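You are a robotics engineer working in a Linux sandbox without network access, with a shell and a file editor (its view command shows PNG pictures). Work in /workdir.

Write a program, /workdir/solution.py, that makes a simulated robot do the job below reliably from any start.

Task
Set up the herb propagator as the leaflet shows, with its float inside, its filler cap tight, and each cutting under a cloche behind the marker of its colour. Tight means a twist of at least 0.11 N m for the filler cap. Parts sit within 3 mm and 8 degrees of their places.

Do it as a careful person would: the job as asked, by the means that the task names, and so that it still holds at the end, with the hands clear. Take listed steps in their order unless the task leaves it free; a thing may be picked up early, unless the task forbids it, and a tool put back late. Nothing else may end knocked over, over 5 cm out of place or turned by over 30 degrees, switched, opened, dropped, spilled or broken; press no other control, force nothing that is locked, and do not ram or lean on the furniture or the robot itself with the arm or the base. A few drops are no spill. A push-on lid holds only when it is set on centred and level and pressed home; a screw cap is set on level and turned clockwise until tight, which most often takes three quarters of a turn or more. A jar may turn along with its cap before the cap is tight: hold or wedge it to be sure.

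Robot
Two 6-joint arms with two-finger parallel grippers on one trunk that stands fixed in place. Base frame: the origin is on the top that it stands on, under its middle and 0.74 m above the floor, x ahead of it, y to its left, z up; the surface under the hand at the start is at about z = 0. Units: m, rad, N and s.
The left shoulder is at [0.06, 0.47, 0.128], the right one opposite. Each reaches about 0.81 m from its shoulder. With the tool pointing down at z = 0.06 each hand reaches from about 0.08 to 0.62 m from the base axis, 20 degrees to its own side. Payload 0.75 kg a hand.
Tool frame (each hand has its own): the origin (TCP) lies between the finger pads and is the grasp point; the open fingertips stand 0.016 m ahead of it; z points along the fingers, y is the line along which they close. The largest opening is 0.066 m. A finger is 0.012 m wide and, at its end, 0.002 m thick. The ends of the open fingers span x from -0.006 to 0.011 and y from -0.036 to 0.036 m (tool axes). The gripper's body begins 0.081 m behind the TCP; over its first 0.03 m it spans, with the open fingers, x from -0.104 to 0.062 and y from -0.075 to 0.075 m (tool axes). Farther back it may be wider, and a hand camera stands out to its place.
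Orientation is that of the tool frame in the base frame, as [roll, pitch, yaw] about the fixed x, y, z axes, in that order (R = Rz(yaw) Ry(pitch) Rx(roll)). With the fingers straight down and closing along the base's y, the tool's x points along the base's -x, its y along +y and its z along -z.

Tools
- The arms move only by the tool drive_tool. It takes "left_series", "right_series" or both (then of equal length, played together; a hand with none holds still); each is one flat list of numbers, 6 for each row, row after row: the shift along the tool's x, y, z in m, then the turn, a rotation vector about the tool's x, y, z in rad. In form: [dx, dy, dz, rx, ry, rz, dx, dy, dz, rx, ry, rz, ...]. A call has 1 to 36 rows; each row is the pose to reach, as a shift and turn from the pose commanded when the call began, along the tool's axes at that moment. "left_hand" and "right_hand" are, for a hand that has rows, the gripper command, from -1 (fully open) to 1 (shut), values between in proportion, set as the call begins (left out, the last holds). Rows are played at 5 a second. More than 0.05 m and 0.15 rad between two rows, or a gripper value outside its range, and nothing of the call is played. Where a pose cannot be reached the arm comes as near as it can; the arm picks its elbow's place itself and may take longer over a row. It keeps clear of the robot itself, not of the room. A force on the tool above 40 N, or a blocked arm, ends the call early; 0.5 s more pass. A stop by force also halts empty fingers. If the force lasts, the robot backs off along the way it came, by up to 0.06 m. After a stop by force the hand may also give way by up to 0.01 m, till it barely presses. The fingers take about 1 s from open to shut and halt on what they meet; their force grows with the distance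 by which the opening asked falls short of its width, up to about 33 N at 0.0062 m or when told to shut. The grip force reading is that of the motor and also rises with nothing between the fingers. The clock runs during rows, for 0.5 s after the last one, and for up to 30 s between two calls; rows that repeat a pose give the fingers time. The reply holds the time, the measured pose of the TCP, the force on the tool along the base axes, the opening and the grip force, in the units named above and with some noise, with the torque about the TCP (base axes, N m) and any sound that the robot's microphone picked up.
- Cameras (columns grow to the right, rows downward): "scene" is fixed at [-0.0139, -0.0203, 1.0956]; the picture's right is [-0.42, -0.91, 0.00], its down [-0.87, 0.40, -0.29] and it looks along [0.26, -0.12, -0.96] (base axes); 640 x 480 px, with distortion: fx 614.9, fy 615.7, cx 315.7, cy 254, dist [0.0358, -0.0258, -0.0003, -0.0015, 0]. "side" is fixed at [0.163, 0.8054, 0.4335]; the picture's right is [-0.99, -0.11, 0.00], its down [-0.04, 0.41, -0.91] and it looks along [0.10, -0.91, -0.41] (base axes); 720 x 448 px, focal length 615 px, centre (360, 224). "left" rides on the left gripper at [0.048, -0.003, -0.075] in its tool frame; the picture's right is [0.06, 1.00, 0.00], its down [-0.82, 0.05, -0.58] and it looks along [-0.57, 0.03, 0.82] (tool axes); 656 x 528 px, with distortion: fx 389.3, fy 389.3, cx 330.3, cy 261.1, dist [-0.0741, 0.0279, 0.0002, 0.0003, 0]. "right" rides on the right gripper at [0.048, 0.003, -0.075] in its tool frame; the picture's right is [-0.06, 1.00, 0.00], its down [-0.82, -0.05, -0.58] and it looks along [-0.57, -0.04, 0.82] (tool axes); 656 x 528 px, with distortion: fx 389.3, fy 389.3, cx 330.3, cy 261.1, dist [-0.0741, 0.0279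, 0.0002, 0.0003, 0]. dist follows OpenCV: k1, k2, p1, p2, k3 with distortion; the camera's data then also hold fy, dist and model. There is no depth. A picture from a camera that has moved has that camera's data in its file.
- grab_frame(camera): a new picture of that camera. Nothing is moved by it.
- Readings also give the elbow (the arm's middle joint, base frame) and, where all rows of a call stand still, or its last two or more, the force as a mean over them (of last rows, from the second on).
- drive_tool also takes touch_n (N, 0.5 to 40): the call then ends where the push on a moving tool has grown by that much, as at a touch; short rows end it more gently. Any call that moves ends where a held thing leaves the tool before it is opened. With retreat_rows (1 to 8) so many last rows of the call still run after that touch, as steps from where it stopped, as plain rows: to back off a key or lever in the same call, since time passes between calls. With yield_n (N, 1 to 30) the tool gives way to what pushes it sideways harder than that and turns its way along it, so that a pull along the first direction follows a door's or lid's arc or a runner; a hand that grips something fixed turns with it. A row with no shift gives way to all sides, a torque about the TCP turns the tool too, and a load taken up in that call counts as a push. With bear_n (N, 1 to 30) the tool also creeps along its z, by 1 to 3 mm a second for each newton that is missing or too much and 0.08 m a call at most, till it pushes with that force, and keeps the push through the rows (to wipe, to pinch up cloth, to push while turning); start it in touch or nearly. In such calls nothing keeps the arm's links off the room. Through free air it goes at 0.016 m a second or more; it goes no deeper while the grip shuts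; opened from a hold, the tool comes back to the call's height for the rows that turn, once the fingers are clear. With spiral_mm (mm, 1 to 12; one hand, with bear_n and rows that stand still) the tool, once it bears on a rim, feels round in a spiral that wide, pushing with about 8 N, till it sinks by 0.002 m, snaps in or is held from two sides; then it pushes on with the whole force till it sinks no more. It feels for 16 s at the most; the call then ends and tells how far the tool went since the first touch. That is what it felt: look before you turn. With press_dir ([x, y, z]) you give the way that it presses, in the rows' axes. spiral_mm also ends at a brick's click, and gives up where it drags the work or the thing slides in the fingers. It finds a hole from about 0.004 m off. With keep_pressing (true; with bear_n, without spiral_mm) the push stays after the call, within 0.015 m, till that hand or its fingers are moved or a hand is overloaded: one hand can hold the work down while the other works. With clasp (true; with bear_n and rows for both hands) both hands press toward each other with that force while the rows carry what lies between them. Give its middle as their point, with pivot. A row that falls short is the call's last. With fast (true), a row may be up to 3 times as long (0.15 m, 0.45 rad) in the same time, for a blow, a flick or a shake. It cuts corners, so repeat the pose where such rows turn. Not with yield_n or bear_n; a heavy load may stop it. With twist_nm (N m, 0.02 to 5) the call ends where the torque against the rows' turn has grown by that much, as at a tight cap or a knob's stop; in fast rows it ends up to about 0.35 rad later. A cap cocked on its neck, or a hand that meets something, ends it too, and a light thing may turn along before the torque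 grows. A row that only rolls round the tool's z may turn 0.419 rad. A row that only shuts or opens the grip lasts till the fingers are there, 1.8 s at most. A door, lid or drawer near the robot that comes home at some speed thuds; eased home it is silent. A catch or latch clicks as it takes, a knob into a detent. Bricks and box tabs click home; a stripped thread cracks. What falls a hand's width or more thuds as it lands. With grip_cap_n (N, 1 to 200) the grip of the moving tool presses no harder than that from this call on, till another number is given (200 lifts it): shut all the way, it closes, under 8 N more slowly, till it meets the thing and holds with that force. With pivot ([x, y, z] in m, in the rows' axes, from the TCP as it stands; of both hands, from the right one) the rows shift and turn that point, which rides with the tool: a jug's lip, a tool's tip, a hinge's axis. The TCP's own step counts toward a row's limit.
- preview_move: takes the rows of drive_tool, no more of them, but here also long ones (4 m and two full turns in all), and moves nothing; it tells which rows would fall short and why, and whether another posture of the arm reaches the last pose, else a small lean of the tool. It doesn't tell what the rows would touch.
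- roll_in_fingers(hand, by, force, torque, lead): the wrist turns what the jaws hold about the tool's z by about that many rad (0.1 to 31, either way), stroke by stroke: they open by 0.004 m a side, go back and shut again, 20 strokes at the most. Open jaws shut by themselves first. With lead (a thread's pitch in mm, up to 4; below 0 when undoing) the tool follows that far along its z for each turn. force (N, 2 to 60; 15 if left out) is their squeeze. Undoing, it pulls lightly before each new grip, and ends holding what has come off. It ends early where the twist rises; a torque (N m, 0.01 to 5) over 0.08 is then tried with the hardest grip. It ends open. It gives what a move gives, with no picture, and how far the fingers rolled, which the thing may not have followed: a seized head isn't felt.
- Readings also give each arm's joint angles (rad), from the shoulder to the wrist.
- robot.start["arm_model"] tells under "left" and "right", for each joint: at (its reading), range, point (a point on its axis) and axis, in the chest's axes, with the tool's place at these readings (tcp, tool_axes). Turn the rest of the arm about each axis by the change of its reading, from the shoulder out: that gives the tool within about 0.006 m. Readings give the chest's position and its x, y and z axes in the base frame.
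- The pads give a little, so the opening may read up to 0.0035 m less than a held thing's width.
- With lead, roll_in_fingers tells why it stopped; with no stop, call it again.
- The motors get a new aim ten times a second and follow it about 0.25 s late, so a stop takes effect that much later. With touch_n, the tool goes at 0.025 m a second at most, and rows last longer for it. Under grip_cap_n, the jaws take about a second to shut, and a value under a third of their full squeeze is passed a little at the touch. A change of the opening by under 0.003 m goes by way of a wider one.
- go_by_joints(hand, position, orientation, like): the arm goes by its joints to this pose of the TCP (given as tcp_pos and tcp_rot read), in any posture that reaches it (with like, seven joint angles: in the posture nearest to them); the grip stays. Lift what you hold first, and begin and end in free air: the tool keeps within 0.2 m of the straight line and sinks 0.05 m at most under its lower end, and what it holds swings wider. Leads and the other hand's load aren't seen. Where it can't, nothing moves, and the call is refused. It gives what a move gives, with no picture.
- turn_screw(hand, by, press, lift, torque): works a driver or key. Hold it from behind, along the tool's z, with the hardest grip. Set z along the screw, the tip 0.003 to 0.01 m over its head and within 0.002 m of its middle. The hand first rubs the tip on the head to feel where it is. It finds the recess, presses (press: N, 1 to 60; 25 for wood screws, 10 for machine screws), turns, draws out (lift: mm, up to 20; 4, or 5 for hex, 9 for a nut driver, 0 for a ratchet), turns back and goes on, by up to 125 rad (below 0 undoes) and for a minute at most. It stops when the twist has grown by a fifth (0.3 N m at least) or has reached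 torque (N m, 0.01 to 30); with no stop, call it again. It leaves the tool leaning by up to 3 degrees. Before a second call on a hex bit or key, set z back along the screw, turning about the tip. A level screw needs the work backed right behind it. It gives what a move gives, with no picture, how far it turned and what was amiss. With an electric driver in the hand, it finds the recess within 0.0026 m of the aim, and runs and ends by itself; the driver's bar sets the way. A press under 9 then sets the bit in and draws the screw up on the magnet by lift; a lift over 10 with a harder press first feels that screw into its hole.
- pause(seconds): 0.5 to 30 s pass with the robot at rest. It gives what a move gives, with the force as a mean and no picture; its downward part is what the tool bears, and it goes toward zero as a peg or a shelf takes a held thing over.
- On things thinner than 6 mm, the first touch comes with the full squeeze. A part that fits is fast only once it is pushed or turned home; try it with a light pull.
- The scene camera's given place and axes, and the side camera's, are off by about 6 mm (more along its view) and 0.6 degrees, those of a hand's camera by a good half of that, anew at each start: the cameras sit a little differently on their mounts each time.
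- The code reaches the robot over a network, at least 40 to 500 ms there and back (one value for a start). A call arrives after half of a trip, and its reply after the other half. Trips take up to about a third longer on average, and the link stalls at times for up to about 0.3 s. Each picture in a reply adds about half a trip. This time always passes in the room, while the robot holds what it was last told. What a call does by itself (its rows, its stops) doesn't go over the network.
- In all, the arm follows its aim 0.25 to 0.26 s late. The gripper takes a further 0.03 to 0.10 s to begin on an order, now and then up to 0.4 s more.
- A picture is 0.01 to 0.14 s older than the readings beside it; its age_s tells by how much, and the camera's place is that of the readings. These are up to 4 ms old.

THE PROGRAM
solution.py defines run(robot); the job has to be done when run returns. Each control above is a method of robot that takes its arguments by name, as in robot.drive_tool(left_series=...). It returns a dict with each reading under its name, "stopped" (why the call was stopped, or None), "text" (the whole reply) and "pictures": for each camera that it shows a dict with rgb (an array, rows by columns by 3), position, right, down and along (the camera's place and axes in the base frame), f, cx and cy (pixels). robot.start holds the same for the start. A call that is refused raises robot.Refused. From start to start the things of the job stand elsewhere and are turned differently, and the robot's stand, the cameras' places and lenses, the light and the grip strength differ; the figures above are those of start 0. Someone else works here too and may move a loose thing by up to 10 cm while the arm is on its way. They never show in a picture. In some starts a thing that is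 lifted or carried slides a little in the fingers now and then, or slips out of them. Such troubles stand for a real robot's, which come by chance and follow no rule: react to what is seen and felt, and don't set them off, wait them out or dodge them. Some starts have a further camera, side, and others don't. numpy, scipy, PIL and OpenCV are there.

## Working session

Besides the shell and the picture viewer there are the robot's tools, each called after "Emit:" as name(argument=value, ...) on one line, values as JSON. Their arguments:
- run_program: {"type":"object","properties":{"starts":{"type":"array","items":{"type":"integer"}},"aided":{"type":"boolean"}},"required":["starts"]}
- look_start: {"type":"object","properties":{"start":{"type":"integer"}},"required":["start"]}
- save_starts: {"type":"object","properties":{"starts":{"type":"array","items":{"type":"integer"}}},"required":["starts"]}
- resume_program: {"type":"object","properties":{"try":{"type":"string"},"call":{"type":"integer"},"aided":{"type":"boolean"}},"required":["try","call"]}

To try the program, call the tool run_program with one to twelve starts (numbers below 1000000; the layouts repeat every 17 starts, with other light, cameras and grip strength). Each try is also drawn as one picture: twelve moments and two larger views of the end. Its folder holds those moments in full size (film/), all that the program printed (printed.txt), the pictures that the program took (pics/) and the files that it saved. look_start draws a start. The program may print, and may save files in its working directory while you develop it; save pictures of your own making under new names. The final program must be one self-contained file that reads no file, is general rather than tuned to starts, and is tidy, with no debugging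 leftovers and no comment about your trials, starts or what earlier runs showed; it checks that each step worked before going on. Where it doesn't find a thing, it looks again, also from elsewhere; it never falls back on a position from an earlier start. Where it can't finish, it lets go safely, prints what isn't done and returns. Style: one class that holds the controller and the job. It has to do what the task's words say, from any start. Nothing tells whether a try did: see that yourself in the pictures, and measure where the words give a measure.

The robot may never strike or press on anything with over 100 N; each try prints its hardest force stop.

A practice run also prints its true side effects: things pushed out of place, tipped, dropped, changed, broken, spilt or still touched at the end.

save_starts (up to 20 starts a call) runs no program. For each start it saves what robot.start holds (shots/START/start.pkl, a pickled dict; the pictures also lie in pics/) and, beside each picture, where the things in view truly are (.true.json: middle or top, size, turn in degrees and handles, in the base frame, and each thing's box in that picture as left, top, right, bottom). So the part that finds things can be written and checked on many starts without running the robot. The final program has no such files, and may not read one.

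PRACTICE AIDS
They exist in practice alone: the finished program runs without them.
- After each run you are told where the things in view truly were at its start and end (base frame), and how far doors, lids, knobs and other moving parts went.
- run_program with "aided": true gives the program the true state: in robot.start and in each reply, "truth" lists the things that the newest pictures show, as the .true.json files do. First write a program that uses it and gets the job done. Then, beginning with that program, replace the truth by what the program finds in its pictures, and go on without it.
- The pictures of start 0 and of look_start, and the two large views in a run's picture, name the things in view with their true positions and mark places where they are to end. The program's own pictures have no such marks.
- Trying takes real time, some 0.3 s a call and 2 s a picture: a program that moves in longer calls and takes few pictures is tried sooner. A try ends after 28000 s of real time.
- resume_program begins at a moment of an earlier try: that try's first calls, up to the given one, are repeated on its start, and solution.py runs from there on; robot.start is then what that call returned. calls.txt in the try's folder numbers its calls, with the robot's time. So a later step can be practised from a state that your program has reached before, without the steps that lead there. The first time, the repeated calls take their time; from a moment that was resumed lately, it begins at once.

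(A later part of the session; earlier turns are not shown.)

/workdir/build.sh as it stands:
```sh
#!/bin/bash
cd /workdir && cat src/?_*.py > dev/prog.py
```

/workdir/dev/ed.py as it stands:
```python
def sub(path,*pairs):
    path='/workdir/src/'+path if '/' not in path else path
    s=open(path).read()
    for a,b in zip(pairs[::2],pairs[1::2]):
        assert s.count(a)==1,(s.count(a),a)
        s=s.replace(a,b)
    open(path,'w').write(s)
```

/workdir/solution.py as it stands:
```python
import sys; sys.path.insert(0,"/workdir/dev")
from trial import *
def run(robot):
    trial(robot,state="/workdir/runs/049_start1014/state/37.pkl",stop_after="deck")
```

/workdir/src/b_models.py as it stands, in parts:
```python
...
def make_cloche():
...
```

```bash
cd /workdir && ./build.sh && python dev/lint.py; wc -l dev/prog.py; diff <(cat tmp/prog_047.py) dev/prog.py | head -400
```

```text
unused function run
unused function __init__
1978 dev/prog.py
100c100
< HAND_CAMERA = np.array([0.048, 0, -0.075])
---
> HAND_CAMERA, HAND_CAMERA_AXIS = np.array([[0.048, 0, -0.075], [-0.57, 0, 0.82]])
280a281
> SLOTS = [shift(x * MM, 0, 8 * MM) for x in STATIONS.values()]
395,396c396,398
<     grips = [grip((0, 0, 81), 16, 6, 84, 74.5, leans=range(-60, 61, 10))]
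<     rests = [resting(0, 6, 0.02, steady=True), resting(90, 4, 0.06, 0.1)]
---
>     grips = [grip((0, 0, 81), 16, 6, 84, 74.5, leans=range(-60, 61, 10)),
>              grip((0, 0, 42), 57.5, 7, 42, 0, cost=1, leans=(-110, -90, -70, -50, 50, 70, 90, 110), final=False)]
>     rests = [resting(0, 6, 0.02, steady=True), resting(90, 4, 0.06, 0.1, steady=True)]
412a415,422
> def make_tray():
>     """Of the tray, only the slots in which the markers were packed stand out."""
>     layers = (9.6, 5.6, 23, "soft"), (9, 5, 23.02, "bright"), (6.6, 2.6, 23.04, "plain")
>     solids = [block((x - length, x + length), (-width, width), (z - 0.01, z), paint, 1)
>               for x in STATIONS.values() for length, width, z, paint in layers]
>     return part("tray", solids, {}, [], round_=False, crisp=0.8)
> 
> 
882a893,899
> def blindness(thing, pose, hold):
>     """The cost of a hold in which the hand's camera sees little of a marker or of what is under it."""
>     if thing.kind != "marker":
>         return 0
>     return edge_on(thing, carry(hold, HAND_CAMERA)) + 10 * ramp((pose[2] @ hold)[:3] @ HAND_CAMERA_AXIS, -0.35, -0.1)
> 
> 
902c919
<                              cost=thing.grips[number].cost + edge_on(thing, carry(turned, HAND_CAMERA)),
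---
>                              cost=thing.grips[number].cost + blindness(thing, pose, turned),
915c932,933
<         for thing in self.things:
---
>         self.tray = self.add_node(make_tray(), np.eye(4), None, np.zeros(6))
>         for thing in [*self.things, self.tray]:
920c938
<         self.boards, self.tray = np.zeros((0, 3)), np.eye(4)
---
>         self.boards = np.zeros((0, 3))
1015,1021c1033,1044
<         """The shapes of all that is known to be in the room, with their poses as seen from a node."""
<         found = [(thing.shape, self.where(thing)) for thing in self.things
<                  if thing.found and not any(thing is other for other in without)] + self.fixtures
<         for arm in self.arms:
<             if not any(arm is other for other in without):
<                 elbow, wrist, tool = arm.holder.pose @ arm_frames(arm.side, arm.joints + arm.offsets)
<                 found += [(LINK, elbow), (LINK, wrist), (HAND, tool), (fingers(round(arm.opening * 1e4)), tool)]
---
>         """The shapes of all that is known to be in the room, with their poses as seen from a node.
> 
>         Leaving out the tray leaves out the fixtures, of which it is one.
>         """
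>         def kept(node):
>             return not any(node is other for other in without)
> 
>         found = [(thing.shape, self.where(thing)) for thing in filter(kept, self.things) if thing.found]
>         found += self.fixtures if kept(self.tray) else []
>         for arm in filter(kept, self.arms):
>             elbow, wrist, tool = arm.holder.pose @ arm_frames(arm.side, arm.joints + arm.offsets)
>             found += [(LINK, elbow), (LINK, wrist), (HAND, tool), (fingers(round(arm.opening * 1e4)), tool)]
1074c1097
<         fit.plain = fit.edges.exposed > 0.55 and middle[2] < 0.5
---
>         fit.plain = fit.edges.exposed > (0.3 if thing is view.subject and not thing.bulky else 0.55) and middle[2] < 0.5
1103a1127,1129
>         if thing is self.tray and fit.share < 0.95:
>             for rise in np.array([-3, -1.5, 1.5, 3]) * MM:
>                 yield shift(z=rise) @ thing.pose, ([MM, MM, 0], 0), 0
1443c1469,1470
<         These are open places on the bare table and, for a marker, first the others' empty sockets.
---
>         These are open places on the bare table and, for a marker, first the others' empty sockets
>         and the tray's empty slots.
1446,1447c1473,1477
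<             yield self.deck, [self.where(self.deck) @ seat for other in self.all_of("marker")
<                               if not other.installed and other is not thing for seat, _ in self.seats(other)[1]]
---
>             fellows = [other for other in self.all_of("marker") if other is not thing]
>             yield self.deck, [self.where(self.deck) @ seat for other in fellows if not other.installed
>                               for seat, _ in self.seats(other)[1]]
>             yield self.tray, [slot @ turn("z", yaw) for slot in self.where(self.tray) @ SLOTS for yaw in (0, np.pi)
>                               if all(norm((slot - self.where(other))[:3, 3]) > 0.03 for other in fellows)]
1469c1499
<         base = carry(invert(self.where(self.deck)), shoulder(self.nearest_arm(self.tray[:3, 3]).side))
---
>         base = carry(invert(self.where(self.deck)), shoulder(self.nearest_arm(self.middle(self.tray)).side))
1473c1503,1506
<         """The best next carry for one of the things: into its seat or, failing that, to where it can be regripped."""
---
>         """The best next carry for one of the things: into its seat or, failing that, to where it can be regripped.
> 
>         From there it goes on to its seat, or to a handier stopover.
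>         """
1485c1518
<             least = min(map(cost_of, picks.values()), default=np.inf)
---
>             least, goals = min(map(cost_of, picks.values()), default=np.inf), list(known[thing.name])
1491c1524
<                     onward = [carry_.cost for places, cost in known[thing.name]
---
>                     onward = [carry_.cost + 1.5 for places, cost in goals
1494c1527,1528
<                         plans += self.carries(thing, picks, midway, stand, min(onward) + 1.5, final=False)
---
>                         goals.append((midway, min(onward)))
>                         plans += self.carries(thing, picks, midway, stand, min(onward), final=False)
1522,1524c1556,1561
<         """Moves the hand along a way, in short steps at first, so that nothing jams or is dragged along."""
<         start = self.where(arm)
<         for length in (3 * MM, 8 * MM, norm(way)):
---
>         """Moves the hand along a way, in short steps at first, so that nothing jams or is dragged along.
> 
>         A load that catches is eased back and led a little away from what stands beside it.
>         """
>         start, short = self.where(arm), np.multiply((3, 7, 11, 15) if arm.load else (3, 8), MM)
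>         for length in (*short[short < norm(way)], norm(way)):
1525a1563,1566
>             if arm.load and arm.force[2] < -FIRM_TOUCH:
>                 away = self.where(arm.load)[:3, 3] - self.obstacles(arm)
>                 start = shift(*5 * MM * unit(ramp(norm(away, axis=1), 0.04, 0) @ away[:, :2])) @ start
>                 self.step(arm, shift(*(length - 4 * MM) * unit(way)) @ start)
1543c1584
<         planned = self.middle(thing)
---
>         middle, axis = self.middle(thing), self.where(thing)[:3, 2]
1548c1589,1590
<             if not thing.confirmed or norm(self.middle(thing) - planned) > 8 * MM:
---
>             thing.confirmed &= angle_between(axis, self.where(thing)[:3, 2]) < 20 * DEG
>             if not thing.confirmed or norm(self.middle(thing) - middle) > 8 * MM:
1575c1617
<         """Measures how the load sits in the fingers; if it has swung there, the carry needs a new plan."""
---
>         """Gives a view of how the load sits in the fingers; if it has swung there, the carry needs a new plan."""
1577c1619,1620
<         thing.misses = 0 if self.look(arm.camera, thing).shows(thing) else thing.misses + 1
---
>         view = self.look(arm.camera, thing)
>         thing.misses = 0 if view.shows(thing) else thing.misses + 1
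1579a1623
>         return view
1589c1633,1636
<             self.watch_load(arm)
---
>             view = self.watch_load(arm)
>             if support is self.tray:
>                 self.track(view, support)
>                 support.confirmed |= view.shows(support)
1769c1816,1820
<         self.tray, _ = map(self.note_board, BOARDS)
---
>         tray, _ = map(self.note_board, BOARDS)
>         self.assume(self.tray, None, tray, 2 * MM, [0.003, 0.003, 0.015])
>         for marker, slot in itertools.product(self.all_of("marker"), tray @ SLOTS):
>             if marker.found and norm((marker.pose - slot)[:2, 3]) < 0.015 and marker.pose[2, 2] > 0.9:
>                 self.assume(marker, None, slot, [2.5 * MM, 2.5 * MM, MM], 0.04)
1775c1826
<             stand = self.where(self.deck) if marker.carried else self.tray
---
>             stand = self.where(self.deck if marker.carried else self.tray)
```

```bash
cd /workdir && sed -n 1,520p dev/prog.py
```

```text
"""Sets up the herb propagator: float, deck, filler cap, net pots, cuttings, cloches, markers.

Every part has a shape model whose outline is fitted to the pictures. One Kalman filter keeps the
parts' poses together with the errors of the arms and cameras, so each look also calibrates the
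robot. Grasps and paths are planned against these models, and each part is measured in its place
before the next one is fetched. Shapes are given in millimetres, all else in metres and radians.
"""
import collections
import contextlib
import functools
import itertools
import operator
from types import SimpleNamespace as Record

import cv2
import numpy as np
from scipy.linalg import block_diag
from scipy.spatial import ConvexHull, cKDTree
from scipy.spatial.transform import Rotation

MM = 0.001
DEG = np.pi / 180
Y, Z = np.eye(3)[1:]
norm = np.linalg.norm
first_of, cost_of = operator.itemgetter(0), operator.attrgetter("cost")


# ---------------------------------------------------------------- poses

def shift(x=0.0, y=0.0, z=0.0):
    pose = np.eye(4)
    pose[:3, 3] = x, y, z
    return pose


def turn(axis, angle):
    i, j = {"x": (1, 2), "y": (2, 0), "z": (0, 1)}[axis]
    pose = np.eye(4)
    pose[i, i] = pose[j, j] = np.cos(angle)
    pose[j, i] = np.sin(angle)
    pose[i, j] = -pose[j, i]
    return pose


def invert(pose):
    result = np.eye(4)
    result[:3, :3] = pose[:3, :3].T
    result[:3, 3] = -pose[:3, 3] @ pose[:3, :3]
    return result


def carry(pose, points):
    return points @ pose[:3, :3].T + pose[:3, 3]


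def from_twist(twist):
    pose = shift(*twist[:3])
    pose[:3, :3] = cv2.Rodrigues(np.array(twist[3:], float))[0]
    return pose


def between(first, second):
    """The shift and rotation vector that lead from one pose to another, in the first one's axes."""
    step = invert(first) @ second
    return np.r_[step[:3, 3], Rotation.from_matrix(step[:3, :3]).as_rotvec()]


def adjoint(pose):
    result = np.kron(np.eye(2), pose[:3, :3])
    result[:3, 3:] = np.cross(pose[:3, 3], pose[:3, :3].T).T
    return result


def unit(vectors):
    return vectors / np.maximum(norm(vectors, axis=-1, keepdims=True), 1e-12)


def angle_between(first, second):
    return np.arccos(np.clip(unit(first) @ unit(second), -1, 1))


def ramp(value, zero, one):
    return np.clip((value - zero) / (one - zero), 0, 1)


# ---------------------------------------------------------------- arm

UPPER_ARM, FOREARM, HAND_LENGTH, ELBOW_CRANK = 0.30585, 0.3, 0.1997, 0.19595
JOINT_LOW = np.array([-2.9, -1.7, 0.42, -2.9, 0.3, -2.95])
JOINT_HIGH = np.array([2.9, 1.17, 3.0, 2.9, 2.15, 2.95])
HAND_BALLS = np.array([(15, 31, 6, 9), (15, -31, 6, 9), (-2, 18, -55, 53), (-2, -18, -55, 53), (18, 0, 21, 5),
                       (-8, 0, -107, 67), (-81, 0, -80, 19), (-6, 0, -176, 57)]) * MM
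JOINT_LEVERS = np.array([0.5, 0.5, 0.35, 0.15, 0.15, 0.1])
JOINT_DOUBT = np.array([8, 8, 8, 35, 35, 35]) * 1e-3
JOINT_DRIFT = np.array([0.2, 0.2, 0.2, 0.6, 0.6, 0.6]) * 1e-3
ROLL = np.eye(6)[5]
FULL_OPENING = 0.066
FINGERTIP = 16
PADS = shift(z=0.01)
HAND_CAMERA, HAND_CAMERA_AXIS = np.array([[0.048, 0, -0.075], [-0.57, 0, 0.82]])


def shoulder(side):
    return np.array([0.06, 0.47 * side, 0.128])


def arm_frames(side, joints):
    """Poses of the elbow, the wrist and the tool."""
    waist = shift(*shoulder(side)) @ turn("z", -side * joints[0])
    elbow = waist @ turn("y", joints[1] + ELBOW_CRANK) @ shift(z=UPPER_ARM)
    wrist = elbow @ turn("y", joints[2] - ELBOW_CRANK) @ shift(z=FOREARM)
    hand = wrist @ turn("z", -side * joints[3]) @ turn("y", joints[4]) @ turn("z", -side * joints[5])
    return elbow, wrist, hand @ shift(z=HAND_LENGTH)


def forward(side, joints):
    return arm_frames(side, joints)[2]


def inverse(side, tool):
    """Joint angles for a tool pose; out of reach, those of the stretched arm."""
    wrist = tool[:3, 3] - tool[:3, 2] * HAND_LENGTH - shoulder(side)
    heading = np.arctan2(wrist[1], wrist[0])
    cosine = (wrist @ wrist - UPPER_ARM ** 2 - FOREARM ** 2) / (2 * UPPER_ARM * FOREARM)
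    bend = np.arccos(max(-1.0, min(1.0, cosine)))
    lean = (np.arctan2(np.hypot(*wrist[:2]), wrist[2])
            - np.arctan2(FOREARM * np.sin(bend), UPPER_ARM + FOREARM * np.cos(bend)))
    rest = (turn("z", heading) @ turn("y", lean + bend))[:3, :3].T @ tool[:3, :3]
    return np.array([-side * heading, lean - ELBOW_CRANK, bend + ELBOW_CRANK,
                     -side * np.arctan2(rest[1, 2], rest[0, 2]), np.arccos(min(1.0, rest[2, 2])),
                     -side * np.arctan2(rest[2, 1], -rest[2, 0])])


def joint_room(joints):
    """How far the joints are from a limit, or from folding the hand's bracket onto the forearm."""
    folding = JOINT_HIGH[4] - 0.45 * ramp(abs(joints[5]), 1.6, 2.4) - joints[4]
    return min((joints - JOINT_LOW).min(), (JOINT_HIGH - joints).min(), folding)


def body_room(tool):
    """Roughly how far the hand is from where the robot stops it so as not to meet its own feet or mast."""
    (x, y, z), radii = carry(tool, HAND_BALLS[:, :3]).T, HAND_BALLS[:, 3]
    foot = norm([np.maximum(x - 0.061, 0), np.abs(y) - 0.47, z - 0.014], axis=0) - 0.12
    mast = norm([x + 0.026, y, np.maximum(z - 0.119, 0)], axis=0) - 0.045
    return (np.minimum(foot, mast) - radii).min()


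def joint_loads(joints):
    """By how much each joint sags, and by how much its friction keeps it short of its command."""
    elbow = 3.09 * np.sin(joints[1] + joints[2])
    upper = 5.83 * np.sin(joints[1] + ELBOW_CRANK) + elbow
    return (np.array([0, 2.9 * upper, 2.6 * elbow, 0, 0, 0]) * 1e-3,
            np.array([3.2, 4 + 1.5 * abs(upper), 8.5, 3.5, 4.5, 3.5]) * 1e-3)


# ---------------------------------------------------------------- solids

def ring(centre, radius, count):
    """Points on a level circle and their tangents."""
    angles = (np.arange(count) + 0.5) * 2 * np.pi / count
    spokes = np.c_[np.cos(angles), np.sin(angles), np.zeros(count)]
    return centre + radius * spokes, np.cross(Z, spokes)


def stroke(start, end, pitch):
    """Points on a straight edge and their tangents."""
    count = int(norm(end - start) / pitch + 0.2)
    parts = (np.arange(count)[:, None] + 0.5) / max(count, 1)
    return start + (end - start) * parts, np.tile(unit(end - start), (count, 1))


def joined(curves):
    return tuple(np.vstack(column) for column in zip(*curves))


def wedge(corners, paint, pitch=3, bores=()):
    """A convex solid with eight corners, ordered like those of a box, and upright bores (x, y, r)."""
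    corners, pitch = np.array(corners, float) * MM, pitch * MM
    bores = np.reshape(bores, (-1, 3)) * MM
    edges = [stroke(corners[i], corners[i | bit], pitch) for i in range(8) for bit in (1, 2, 4) if not i & bit]
    edges += [ring(np.array([x, y, corners[:, 2].max()]), r, int(8 + r / MM)) for x, y, r in bores]
    counts = [int(norm(corners[bit] - corners[0]) / max(pitch, 4 * MM)) + 2 for bit in (4, 2, 1)]
    grid = np.array(list(itertools.product(*[np.linspace(0, 1, count) for count in counts])))
    grid = grid[(grid % 1 == 0).any(1)]
    skin = np.abs(grid[:, None] - list(itertools.product((1, 0), repeat=3))).prod(2) @ corners
    planes = np.unique(ConvexHull(corners).equations.round(9), axis=0)
    return Record(paint=paint, edges=joined(edges), skin=skin, hull=corners,
                  planes=planes, bores=bores, profile=None)


def block(xs, ys, zs, paint, pitch=3, bores=()):
    return wedge(list(itertools.product(xs, ys, zs)), paint, pitch, bores)


def lathe(profile, paint, pitch=3, at=(0, 0)):
    """A surface of revolution about an upright axis, from (radius, height) pairs."""
    profile, pitch, axis = np.array(profile, float) * MM, pitch * MM, np.r_[at, 0] * MM
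    edges = joined([ring(axis + z * Z, r, int(2 * np.pi * r / pitch) + 3) for r, z in profile if r > 0])
    dense = np.vstack([np.linspace(a, b, int(norm(b - a) / (1.5 * pitch)) + 2)
                       for a, b in zip(profile, profile[1:])])
    skin = np.vstack([ring(axis + z * Z, r, int(5 * r / pitch) + 1)[0] for r, z in np.unique(dense, axis=0)])
    return Record(paint=paint, edges=edges, skin=skin, hull=edges[0], profile=profile, axis=axis, pitch=pitch)


def contour(solid, eye):
    """Points and tangents of all the lines at which a solid may show an edge to the eye."""
    if solid.profile is None:
        return solid.edges
    curves = [solid.edges]
    eye = eye - solid.axis
    bearing, away = np.arctan2(eye[1], eye[0]), max(np.hypot(*eye[:2]), 1e-6)
    for (r0, z0), (r1, z1) in zip(solid.profile, solid.profile[1:]):
        cosine = (r0 + (r1 - r0) * (eye[2] - z0) / (z1 - z0)) / away if z0 != z1 else 1
        if abs(cosine) < 1:
            for angle in (bearing + np.arccos(cosine), bearing - np.arccos(cosine)):
                spoke = np.array([np.cos(angle), np.sin(angle), 0])
                ends = solid.axis + r0 * spoke + z0 * Z, solid.axis + r1 * spoke + z1 * Z
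                curves.append(stroke(*ends, solid.pitch))
    return joined(curves)


def depth_to(solid, eye, rays):
    """How far each ray from the eye runs before it meets the solid."""
    with np.errstate(all="ignore"):
        if solid.profile is None:
            slope = rays @ solid.planes[:, :3].T
            cut = -(solid.planes[:, :3] @ eye + solid.planes[:, 3]) / slope
            enter, leave = np.where(slope < 0, cut, 0).max(1), np.where(slope >= 0, cut, 9).min(1)
            met = (enter > 0) & (enter < leave)
            for x, y, r in solid.bores:
                met &= np.maximum(*[norm(eye[:2] + rays[:, :2] * t[:, None] - (x, y), axis=1)
                                    for t in (enter, leave)]) > r
            return np.where(met, enter, np.inf)
        eye = eye - solid.axis
        depth = np.full(len(rays), np.inf)
        square, mixed, away = (rays[:, :2] ** 2).sum(1), rays[:, :2] @ eye[:2], eye[:2] @ eye[:2]
        for (r0, z0), (r1, z1) in zip(solid.profile, solid.profile[1:]):
            if z0 == z1:
                t = (z0 - eye[2]) / rays[:, 2]
                r = np.sqrt(away + 2 * mixed * t + square * t * t)
                depth = np.where((t > 0) & (t < depth) & ((r - r0) * (r - r1) <= 0), t, depth)
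                continue
            flare = (r1 - r0) / (z1 - z0)
            r = r0 + flare * (eye[2] - z0)
            a, b = square - (flare * rays[:, 2]) ** 2, mixed - r * flare * rays[:, 2]
            root = np.sqrt(b * b - a * (away - r * r))
            for t in ((-b - root) / a, (-b + root) / a):
                z = eye[2] + t * rays[:, 2]
                depth = np.where((t > 0) & (t < depth) & ((z - z0) * (z - z1) <= 0), t, depth)
        return depth


def shape_of(solids):
    skin = np.vstack([solid.skin for solid in solids])
    middle = (skin.min(0) + skin.max(0)) / 2
    return Record(solids=solids, skin=skin, middle=middle, radius=norm(skin - middle, axis=1).max())


def cast(bodies, spots):
    """Depth and paint that a camera sees at the spots (x/z, y/z); bodies are (shape, pose) pairs."""
    rays = np.c_[spots, np.ones(len(spots))]
    directions = unit(rays)
    depth, paint = np.full(len(rays), np.inf), np.full(len(rays), "", "U6")
    for shape, pose in bodies:
        middle = carry(pose, shape.middle)
        near = np.flatnonzero(middle @ middle - (directions @ middle) ** 2 < shape.radius ** 2 * 1.02)
        if not len(near):
            continue
        eye, local = invert(pose)[:3, 3], rays[near] @ pose[:3, :3]
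        for solid in shape.solids:
            found = depth_to(solid, eye, local)
            first = found < depth[near]
            depth[near[first]], paint[near[first]] = found[first], solid.paint
    return depth, paint


# ---------------------------------------------------------------- the kit, the hand and the room

STATIONS = {"red": -75, "blue": 0, "yellow": 75}
POT_ROW, MARKER_ROW, NECK, WELL = 19, -40, (-37.5, -34), (37.5, -30)
SLOTS = [shift(x * MM, 0, 8 * MM) for x in STATIONS.values()]
DECK_TOP = 0.068
CAP_LOOSE, CAP_TIGHT, CAP_LEAD = 14.5 * MM, 9.5 * MM, 2.5 * MM / (2 * np.pi)
CAP_TWIST = 0.14
RARE = 0.2


def grip(at, width, bite, top, floor, closing=None, cost=0.0, leans=range(-130, 131, 10), final=True, across=1):
    """A place to pinch a part.

    The point `at` lies `bite` behind the fingertips and `across` along the tool's x. A leaning hand
    holds higher, up to `top`, to keep its tips above `floor`. `closing` is the bearing of the line
    along which the fingers close, or None where the part is round. A grip that isn't `final` serves
    only to shift the part.
    """
    return Record(at=at, width=width * MM, bite=bite, top=top, floor=floor, closing=closing, cost=cost,
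                  leans=leans, final=final, across=across)


def resting(tilt, height=4, wobble=0.03, rarity=0.0, axis="y", yaws=range(0, 360, 15), steady=False):
    """A way that a part may lie: tipped by so many degrees, its lowest point at a height over the table."""
    return Record(pose=turn(axis, tilt * DEG), height=height * MM, wobble=wobble, rarity=rarity, yaws=yaws,
                  steady=steady)


def part(kind, solids, paints, rests, grips=(), colour=None, round_=True, halts=(), drop=3, flaw=0.25, crisp=0.45):
    """A part, with its origin under its middle.

    `paints` weighs the colours by which it is found, the first being the main one. `halts` are the
    heights over its seat at which it is centred, just before it enters something, and from `drop`
    over its seat it slides home by itself. `flaw` is how far its edges may seem off, and `crisp`
    the share of them that a good fit finds at the least.
    """
    shape = shape_of(solids)
    for rest in rests:
        centred = rest.pose @ shift(*-shape.middle)
        rest.pose = shift(z=rest.height - carry(centred, shape.skin)[:, 2].min()) @ centred
        if round_ and abs(centred[2, 2]) > 0.999:
            rest.yaws = [0]
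    box = block(*np.c_[shape.skin.min(0), shape.skin.max(0)] / MM, "", 50)
    return Record(kind=kind, name=f"{colour} {kind}" if colour else kind, colour=colour, shape=shape, box=box,
                  paints=paints, rests=rests, grips=grips, round=round_, bulky=shape.radius > 0.1,
                  halts=np.multiply(halts, MM), drop=drop * MM, flaw=flaw * MM, crisp=crisp)


def walls(inset, zs, paint, pitch):
    """A band along the outline that the trough and the deck share."""
    x0, x1, y0, y1 = 113 + inset, 118 - inset, 54 + inset, 59 - inset
    spans = [((-x0, x0), (y0, y1)), ((-x0, x0), (-y1, -y0)), ((x0, x1), (-y0, y0)), ((-x1, -x0), (-y0, y0))]
    return [block(xs, ys, zs, paint, pitch) for xs, ys in spans]


def make_trough():
    """The glazed walls mirror the table, so only the rim's own contour and the well count as edges."""
    solids = [*walls(0.3, (59, 61), "rim", 5), *walls(0.35, (2, 59), "soft", 8),
              block((-115, 115), (-56, 56), (3, 5), "green", 99),
              lathe([(18.2, 27.3), (16.5, 27.3)], "soft", 9, WELL),
              lathe([(16.5, 27.3), (15.2, 27.3)], "rim", 2, WELL)]
    return part("trough", solids, {"green": 1}, [resting(0, 2, 0.001)], round_=False, flaw=0.5, crisp=0.55)


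def make_deck():
    """Its flanks are bright or dark as the light falls, so their edges don't count."""
    bores = [(x, POT_ROW, 21) for x in STATIONS.values()] + [(*WELL, 5.9)]
    solids = [block((-118, 118), (-59, 59), (-0.01, 0), "white", 6, bores), *walls(0, (-6, -0.02), "flank", 20),
              lathe([(11, 0), (11, 20), (7.9, 20)], "white", 3, NECK),
              lathe([(7.9, 20), (0, 20)], "plain", 9, NECK)]
    solids += [block((x - 9.6, x + 9.6), (MARKER_ROW - 5.6, MARKER_ROW + 5.6), (0, 15.8), colour)
               for colour, x in STATIONS.items()]
    grips = [grip((0, MARKER_ROW, 10), 11.2, 7, 13, 2, 90),
             grip((0, MARKER_ROW, 10), 19.2, 7, 13, 2, 0, cost=0.6),
             grip((*NECK, 12), 22, 9, 16, 2, 42, cost=0.9)]
    return part("deck", solids, {"white": 0.6, "red": 0.2, "yellow": 0.2}, [resting(0, 18, 0.08)], grips,
                round_=False, halts=[29], flaw=0.15, crisp=0.7)


def make_float():
    solids = [lathe([(3.95, 18), (3.95, 79), (0, 79)], "orange", 2),
              lathe([(0, 18), (13.9, 18)], "bright"), lathe([(0, 0), (13.9, 0), (13.9, 17.9)], "wood")]
    grips = [grip((0, 0, 72), 8, 8, 75, 60), grip((0, 0, 64), 8, 2.5, 66, 58, cost=1)]
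    rests = [resting(0, 6, steady=True), resting(97, 4, 0.1, 0.15, steady=True),
             *[resting(tilt, 8, 0.15, RARE) for tilt in (30, 50, 70)]]
    return part("float", solids, {"orange": 1}, rests, grips, halts=[28], drop=10)


def make_cap():
    solids = [lathe([(0, 0.5), (15.05, 0.5), (15.05, 13.2), (0, 13.2)], "black", 2.5)]
    return part("cap", solids, {"black": 1}, [resting(0, 6, steady=True), resting(90, rarity=0.15)],
                [grip((0, 0, 9), 30, 6, 12, 2.5)], halts=[13])


def make_pot():
    solids = [lathe([(0, 0.3), (16, 0.3), (20.5, 36.3), (24.5, 36.3), (24.5, 47.6), (0, 47.6)], "black")]
    grips = [grip((0, 0, 43.5), 49, 6, 45.5, 37), grip((0, 0, 42), 49, 9, 45.5, 35, cost=0.1)]
    rests = [resting(0, steady=True), resting(77, 4, 0.04, steady=True), resting(180, rarity=0.1)]
    return part("pot", solids, {"black": 1}, rests, grips, halts=[41], drop=14)


def make_cutting(colour):
    """Its second shape, `potted`, is what shows of it over its pot's rim."""
    collar, top = (lathe([(0, z), (19.4, z), (19.4, 35.6), (0, 35.6)], colour) for z in (14.4, 24.8))
    stem = lathe([(0, 0), (1.8, 0), (1.8, 14.4)], "leaf")
    leaves = lathe([(4, 35.6), (5, 46), (14, 55), (13, 66), (0, 74)], "leaf")
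    grips = [grip((0, 0, 31.5), 39, 5, 33.5, 25.5), grip((0, 0, 20), 39, 4, 20, 10, final=False)]
    rests = [resting(0, 10, 0.05), resting(100, 2, 0.12, steady=True),
             *[resting(tilt, 4, 0.1, 0.15) for tilt in (38, 140)]]
    cutting = part("cutting", [collar, stem, leaves], {colour: 0.75, "leaf": 0.25}, rests, grips, colour,
                   halts=[30, 14], drop=6)
    cutting.potted = shape_of([top, leaves])
    return cutting


def make_cloche():
    solids = [lathe([(28.8, 0), (28.8, 58.5), (26.6, 66), (16, 72.5), (0, 72.5)], "glass", 4),
              lathe([(7.85, 72.5), (7.85, 85.3), (0, 85.3)], "white")]
    grips = [grip((0, 0, 81), 16, 6, 84, 74.5, leans=range(-60, 61, 10)),
             grip((0, 0, 42), 57.5, 7, 42, 0, cost=1, leans=(-110, -90, -70, -50, 50, 70, 90, 110), final=False)]
    rests = [resting(0, 6, 0.02, steady=True), resting(90, 4, 0.06, 0.1, steady=True)]
    return part("cloche", solids, {"glass": 0.85, "white": 0.15}, rests, grips, halts=[67, 2.5])


def make_marker(colour):
    """Lying flat, it is pinched by its edges with one corner of the fingertips, or drawn clear by its stem."""
    solids = [block((-18.85, 18.85), (-1.6, 1.6), (28.3, 51.3), colour, 2),
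              block((-6.1, 6.1), (-1.6, 1.6), (1, 28.3), colour, 3),
              block((-6.1, 6.1), (-1.6, 1.6), (0, 1), colour, 0.6)]
    grips = [grip((0, 0, 44), 4, 9, 46, 28, 90), grip((0, 0, 43), 38, 8, 46, 28, 0, cost=0.3),
             *[grip((0, 0, 42), 38, 1.7, 42, 28, 0, cost=1.5, across=across) for across in (-0.7, 7)],
             grip((0, 0, 15), 12.2, 1.7, 15, 0, 0, cost=1.5, leans=(-110, -90, -70, 70, 90, 110), final=False)]
    rests = [resting(0, 8), resting(-90, 4, 0.08, 0.1, "x", steady=True), resting(72, 4, 0.15, RARE),
             *[resting(tilt, 4, 0.25, RARE, "x") for tilt in (-50, -130)]]
    return part("marker", solids, {colour: 1}, rests, grips, colour, round_=False, halts=[21], drop=8)


def make_tray():
    """Of the tray, only the slots in which the markers were packed stand out."""
    layers = (9.6, 5.6, 23, "soft"), (9, 5, 23.02, "bright"), (6.6, 2.6, 23.04, "plain")
    solids = [block((x - length, x + length), (-width, width), (z - 0.01, z), paint, 1)
              for x in STATIONS.values() for length, width, z, paint in layers]
    return part("tray", solids, {}, [], round_=False, crisp=0.8)


def make_leaflet():
    sheet = [(x + back, y, z) for back in (0, 3) for y in (-210, 210) for x, z in ((0, 2), (148, 258))]
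    return part("leaflet", [wedge(sheet, "paper", 12)], {"paper": 1.2}, [resting(0, 2, 0.01, yaws=(-15, 0, 15))],
                round_=False, flaw=4, crisp=0.6)


def make_kit():
    kit = [make_leaflet(), make_trough(), make_deck(), make_float()]
    kit += [make(colour) for make in (make_cutting, make_marker) for colour in STATIONS]
    return kit + [make() for make in (make_pot, make_cloche) for _ in STATIONS] + [make_cap()]


def finger_solids(half_opening, sign, paint="black"):
    tip = [(-16, 3.9, -25), (-1.7, 0, 15.3), (-20, 20, -25), (-1.7, 2.7, 15.3),
           (19, 3.9, -25), (8, 0, 15.3), (16.3, 20, -25), (8, 2.7, 15.3)]
    root = [(-28, 4, -75), (-24, 3.9, -25), (-28, 28, -75), (-24, 24, -25),
            (30, 4, -75), (26, 3.9, -25), (30, 28, -75), (26, 26, -25)]
    return [wedge([(x, sign * (y + half_opening / MM), z) for x, y, z in corners], colour, pitch)
            for corners, colour, pitch in ((tip, paint, 2), (root, "blind", 12))]


FINGER = finger_solids(0, 1)
HAND_BODY = [block((-36, 32), (-78, 78), (-98, -73), "blind", 15),
             block((30, 64), (-14, 14), (-93, -71), "blind", 15),
             block((-108, -30), (-27, 27), (-138, -98), "blind", 15),
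             block((-38, 34), (-40, 40), (-230, -98), "blind", 15)]
HAND = shape_of(HAND_BODY)
HAND_CORNERS = np.vstack([solid.hull for solid in HAND_BODY])
LINK = shape_of([block((-35, 35), (-40, 40), (-300, 20), "blind", 20)])
ROBOT_FEET = [shape_of([lathe([(110, 0), (110, 22), (65, 22), (65, 165), (0, 165)], "blind", 12, (60, y)),
                        block((-125, 0), (y - 55, y + 55), (0, 70), "blind", 20)]) for y in (470, -470)]
MAST = shape_of([lathe([(52, 0), (52, 30), (35, 80), (0, 80)], "blind", 10),
                 wedge([(x + back, y, z) for x in (-25, 25) for y in (-25, 25)
                        for back, z in ((0, 60), (-150, 500))], "blind", 15)])
SILL = shape_of([block((660, 700), (-800, 800), (60, 130), "paper", 25),
                 block((720, 730), (-800, 800), (0, 500), "paper", 100)])
FIXTURES = ROBOT_FEET + [MAST, SILL]
BOARDS = [
    Record(ground=block((-135, 135), (-50, 230), (0, 8), "", 25),
           packed=[("marker", x, 0) for x in (-75, 0, 75)] + [("cutting", x, 90) for x in (-80, 0, 80)],
           holders=shape_of([lathe([(15, 8), (15, 24), (0, 24)], "", 4, (x, 90)) for x in (-80, 0, 80)]
                            + [block((x - 10, x + 10), (-6, 6), (8, 24), "blind", 4) for x in (-75, 0, 75)])),
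    Record(ground=block((-135, 135), (-215, 65), (0, 8), "", 25),
           packed=[("deck", 0, 0), ("float", -85, -175), ("cap", -85, -115),
                   ("cloche", 80, -185), ("cloche", -11, -146), ("cloche", 76, -97)],
           holders=shape_of([lathe([(18.5, 8), (18.5, 16), (15.5, 16)], "", 4, (-85, -175))]
                            + [block((x - 5, x + 5), (-49, 49), (8, 24), "", 4) for x in (-40, 40)]))]


# ---------------------------------------------------------------- pictures

WOOD = np.array([1.24, 1, 0.755])


def bleached(colour, glare):
    """Adds to the map of a colour the patches of glare that border on it."""
    patches = cv2.connectedComponents(np.uint8(glare > 0))[1]
    border = np.bincount(patches.ravel(), cv2.dilate(np.uint8(colour > 0.8), None).ravel())
    return np.maximum(colour, 0.7 * glare * (border > 0.01 * np.bincount(patches.ravel()))[patches])


def likeness(rgb, paint):
    """How much each pixel looks like a paint rather than like the wooden table."""
    r, g, b = np.moveaxis(rgb, -1, 0)
    low, top = np.minimum(np.minimum(r, g), b), np.maximum(np.maximum(r, g), b) + 8
    glare = ramp(g / max(g.max(), 220), 0.9, 0.96)
    if paint == "glare":
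        return glare
    if paint == "sheen":
        return ramp(top / max(top.max(), 228), 0.88, 0.94) * ramp(low / top, 0.35, 0.5)
    if paint == "white":
        return low / 255 * ramp(low / top, 0.35, 0.8)
    if paint in ("glass", "paper"):
        return ramp((r - b) / top, 0.55, 0.05) * ramp(top, 35, 80) * ramp((g - r) / top, 0.22, 0.1)
    if paint == "black":
        return ramp(np.log(top), 5.4, 3.9) * ramp((r - b) / top, 0.55, 0.12) * ramp((g - r) / top, 0.25, 0.08)
    if paint == "red":
        return ramp((r - g) / top, 0.28, 0.55) * ramp((g - b) / top, 0.28, 0.14)
    if paint == "blue":
        return ramp((b - r) / top, 0.1, 0.4) * ramp((b - g) / top, 0.0, 0.12)
    if paint == "yellow":
        return bleached(ramp((2 * g - b - r) / top, 0.1, 0.35) * ramp((g - r) / top, 0.08, 0.01), glare)
    if paint == "orange":
        orange = ramp((r - b) / top, 0.45, 0.75) * ramp((g - b) / top, 0.1, 0.2) * ramp((r - g) / top, 0.1, 0.4)
        return bleached(orange, ramp(r / max(r.max(), 220), 0.92, 0.97) * ramp((r - b) / top, 0.12, 0.22))
    if paint == "green":
        return ramp((g - r) / top, -0.06, 0.14) * ramp((b - g) / top, 0.12, 0.02)
    if paint == "leaf":
        return ramp((g - r) / top, -0.06, 0.06) * ramp((g - b) / top, 0.05, 0.2) * (1 - glare)
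    if paint == "warm":
        return np.clip(5 * (r - g) / top, -0.7, 0.7) + (b / 255) ** 3
    if paint == "bright":
        return np.log(top) / 1.5
    if paint == "rim":
        return likeness(rgb, "green") + np.log(top) / 1.5
    return np.zeros_like(r)
```

```bash
cd /workdir/dev && python - <<'EOF'
from ed import sub
sub('b_models.py', 'def make_cloche():\n', 'def make_cloche():\n    """It is carried by its knob; lying, it may also be taken by its body to be stood up."""\n')
EOF
cd /workdir && ./build.sh && python dev/lint.py && cp dev/prog.py solution.py && python -c "import ast;ast.parse(open('/workdir/solution.py').read())" && cp dev/prog.py tmp/prog_051.py && cp -r src tmp/src_bak_051
```

```text
unused function run
unused function __init__
```

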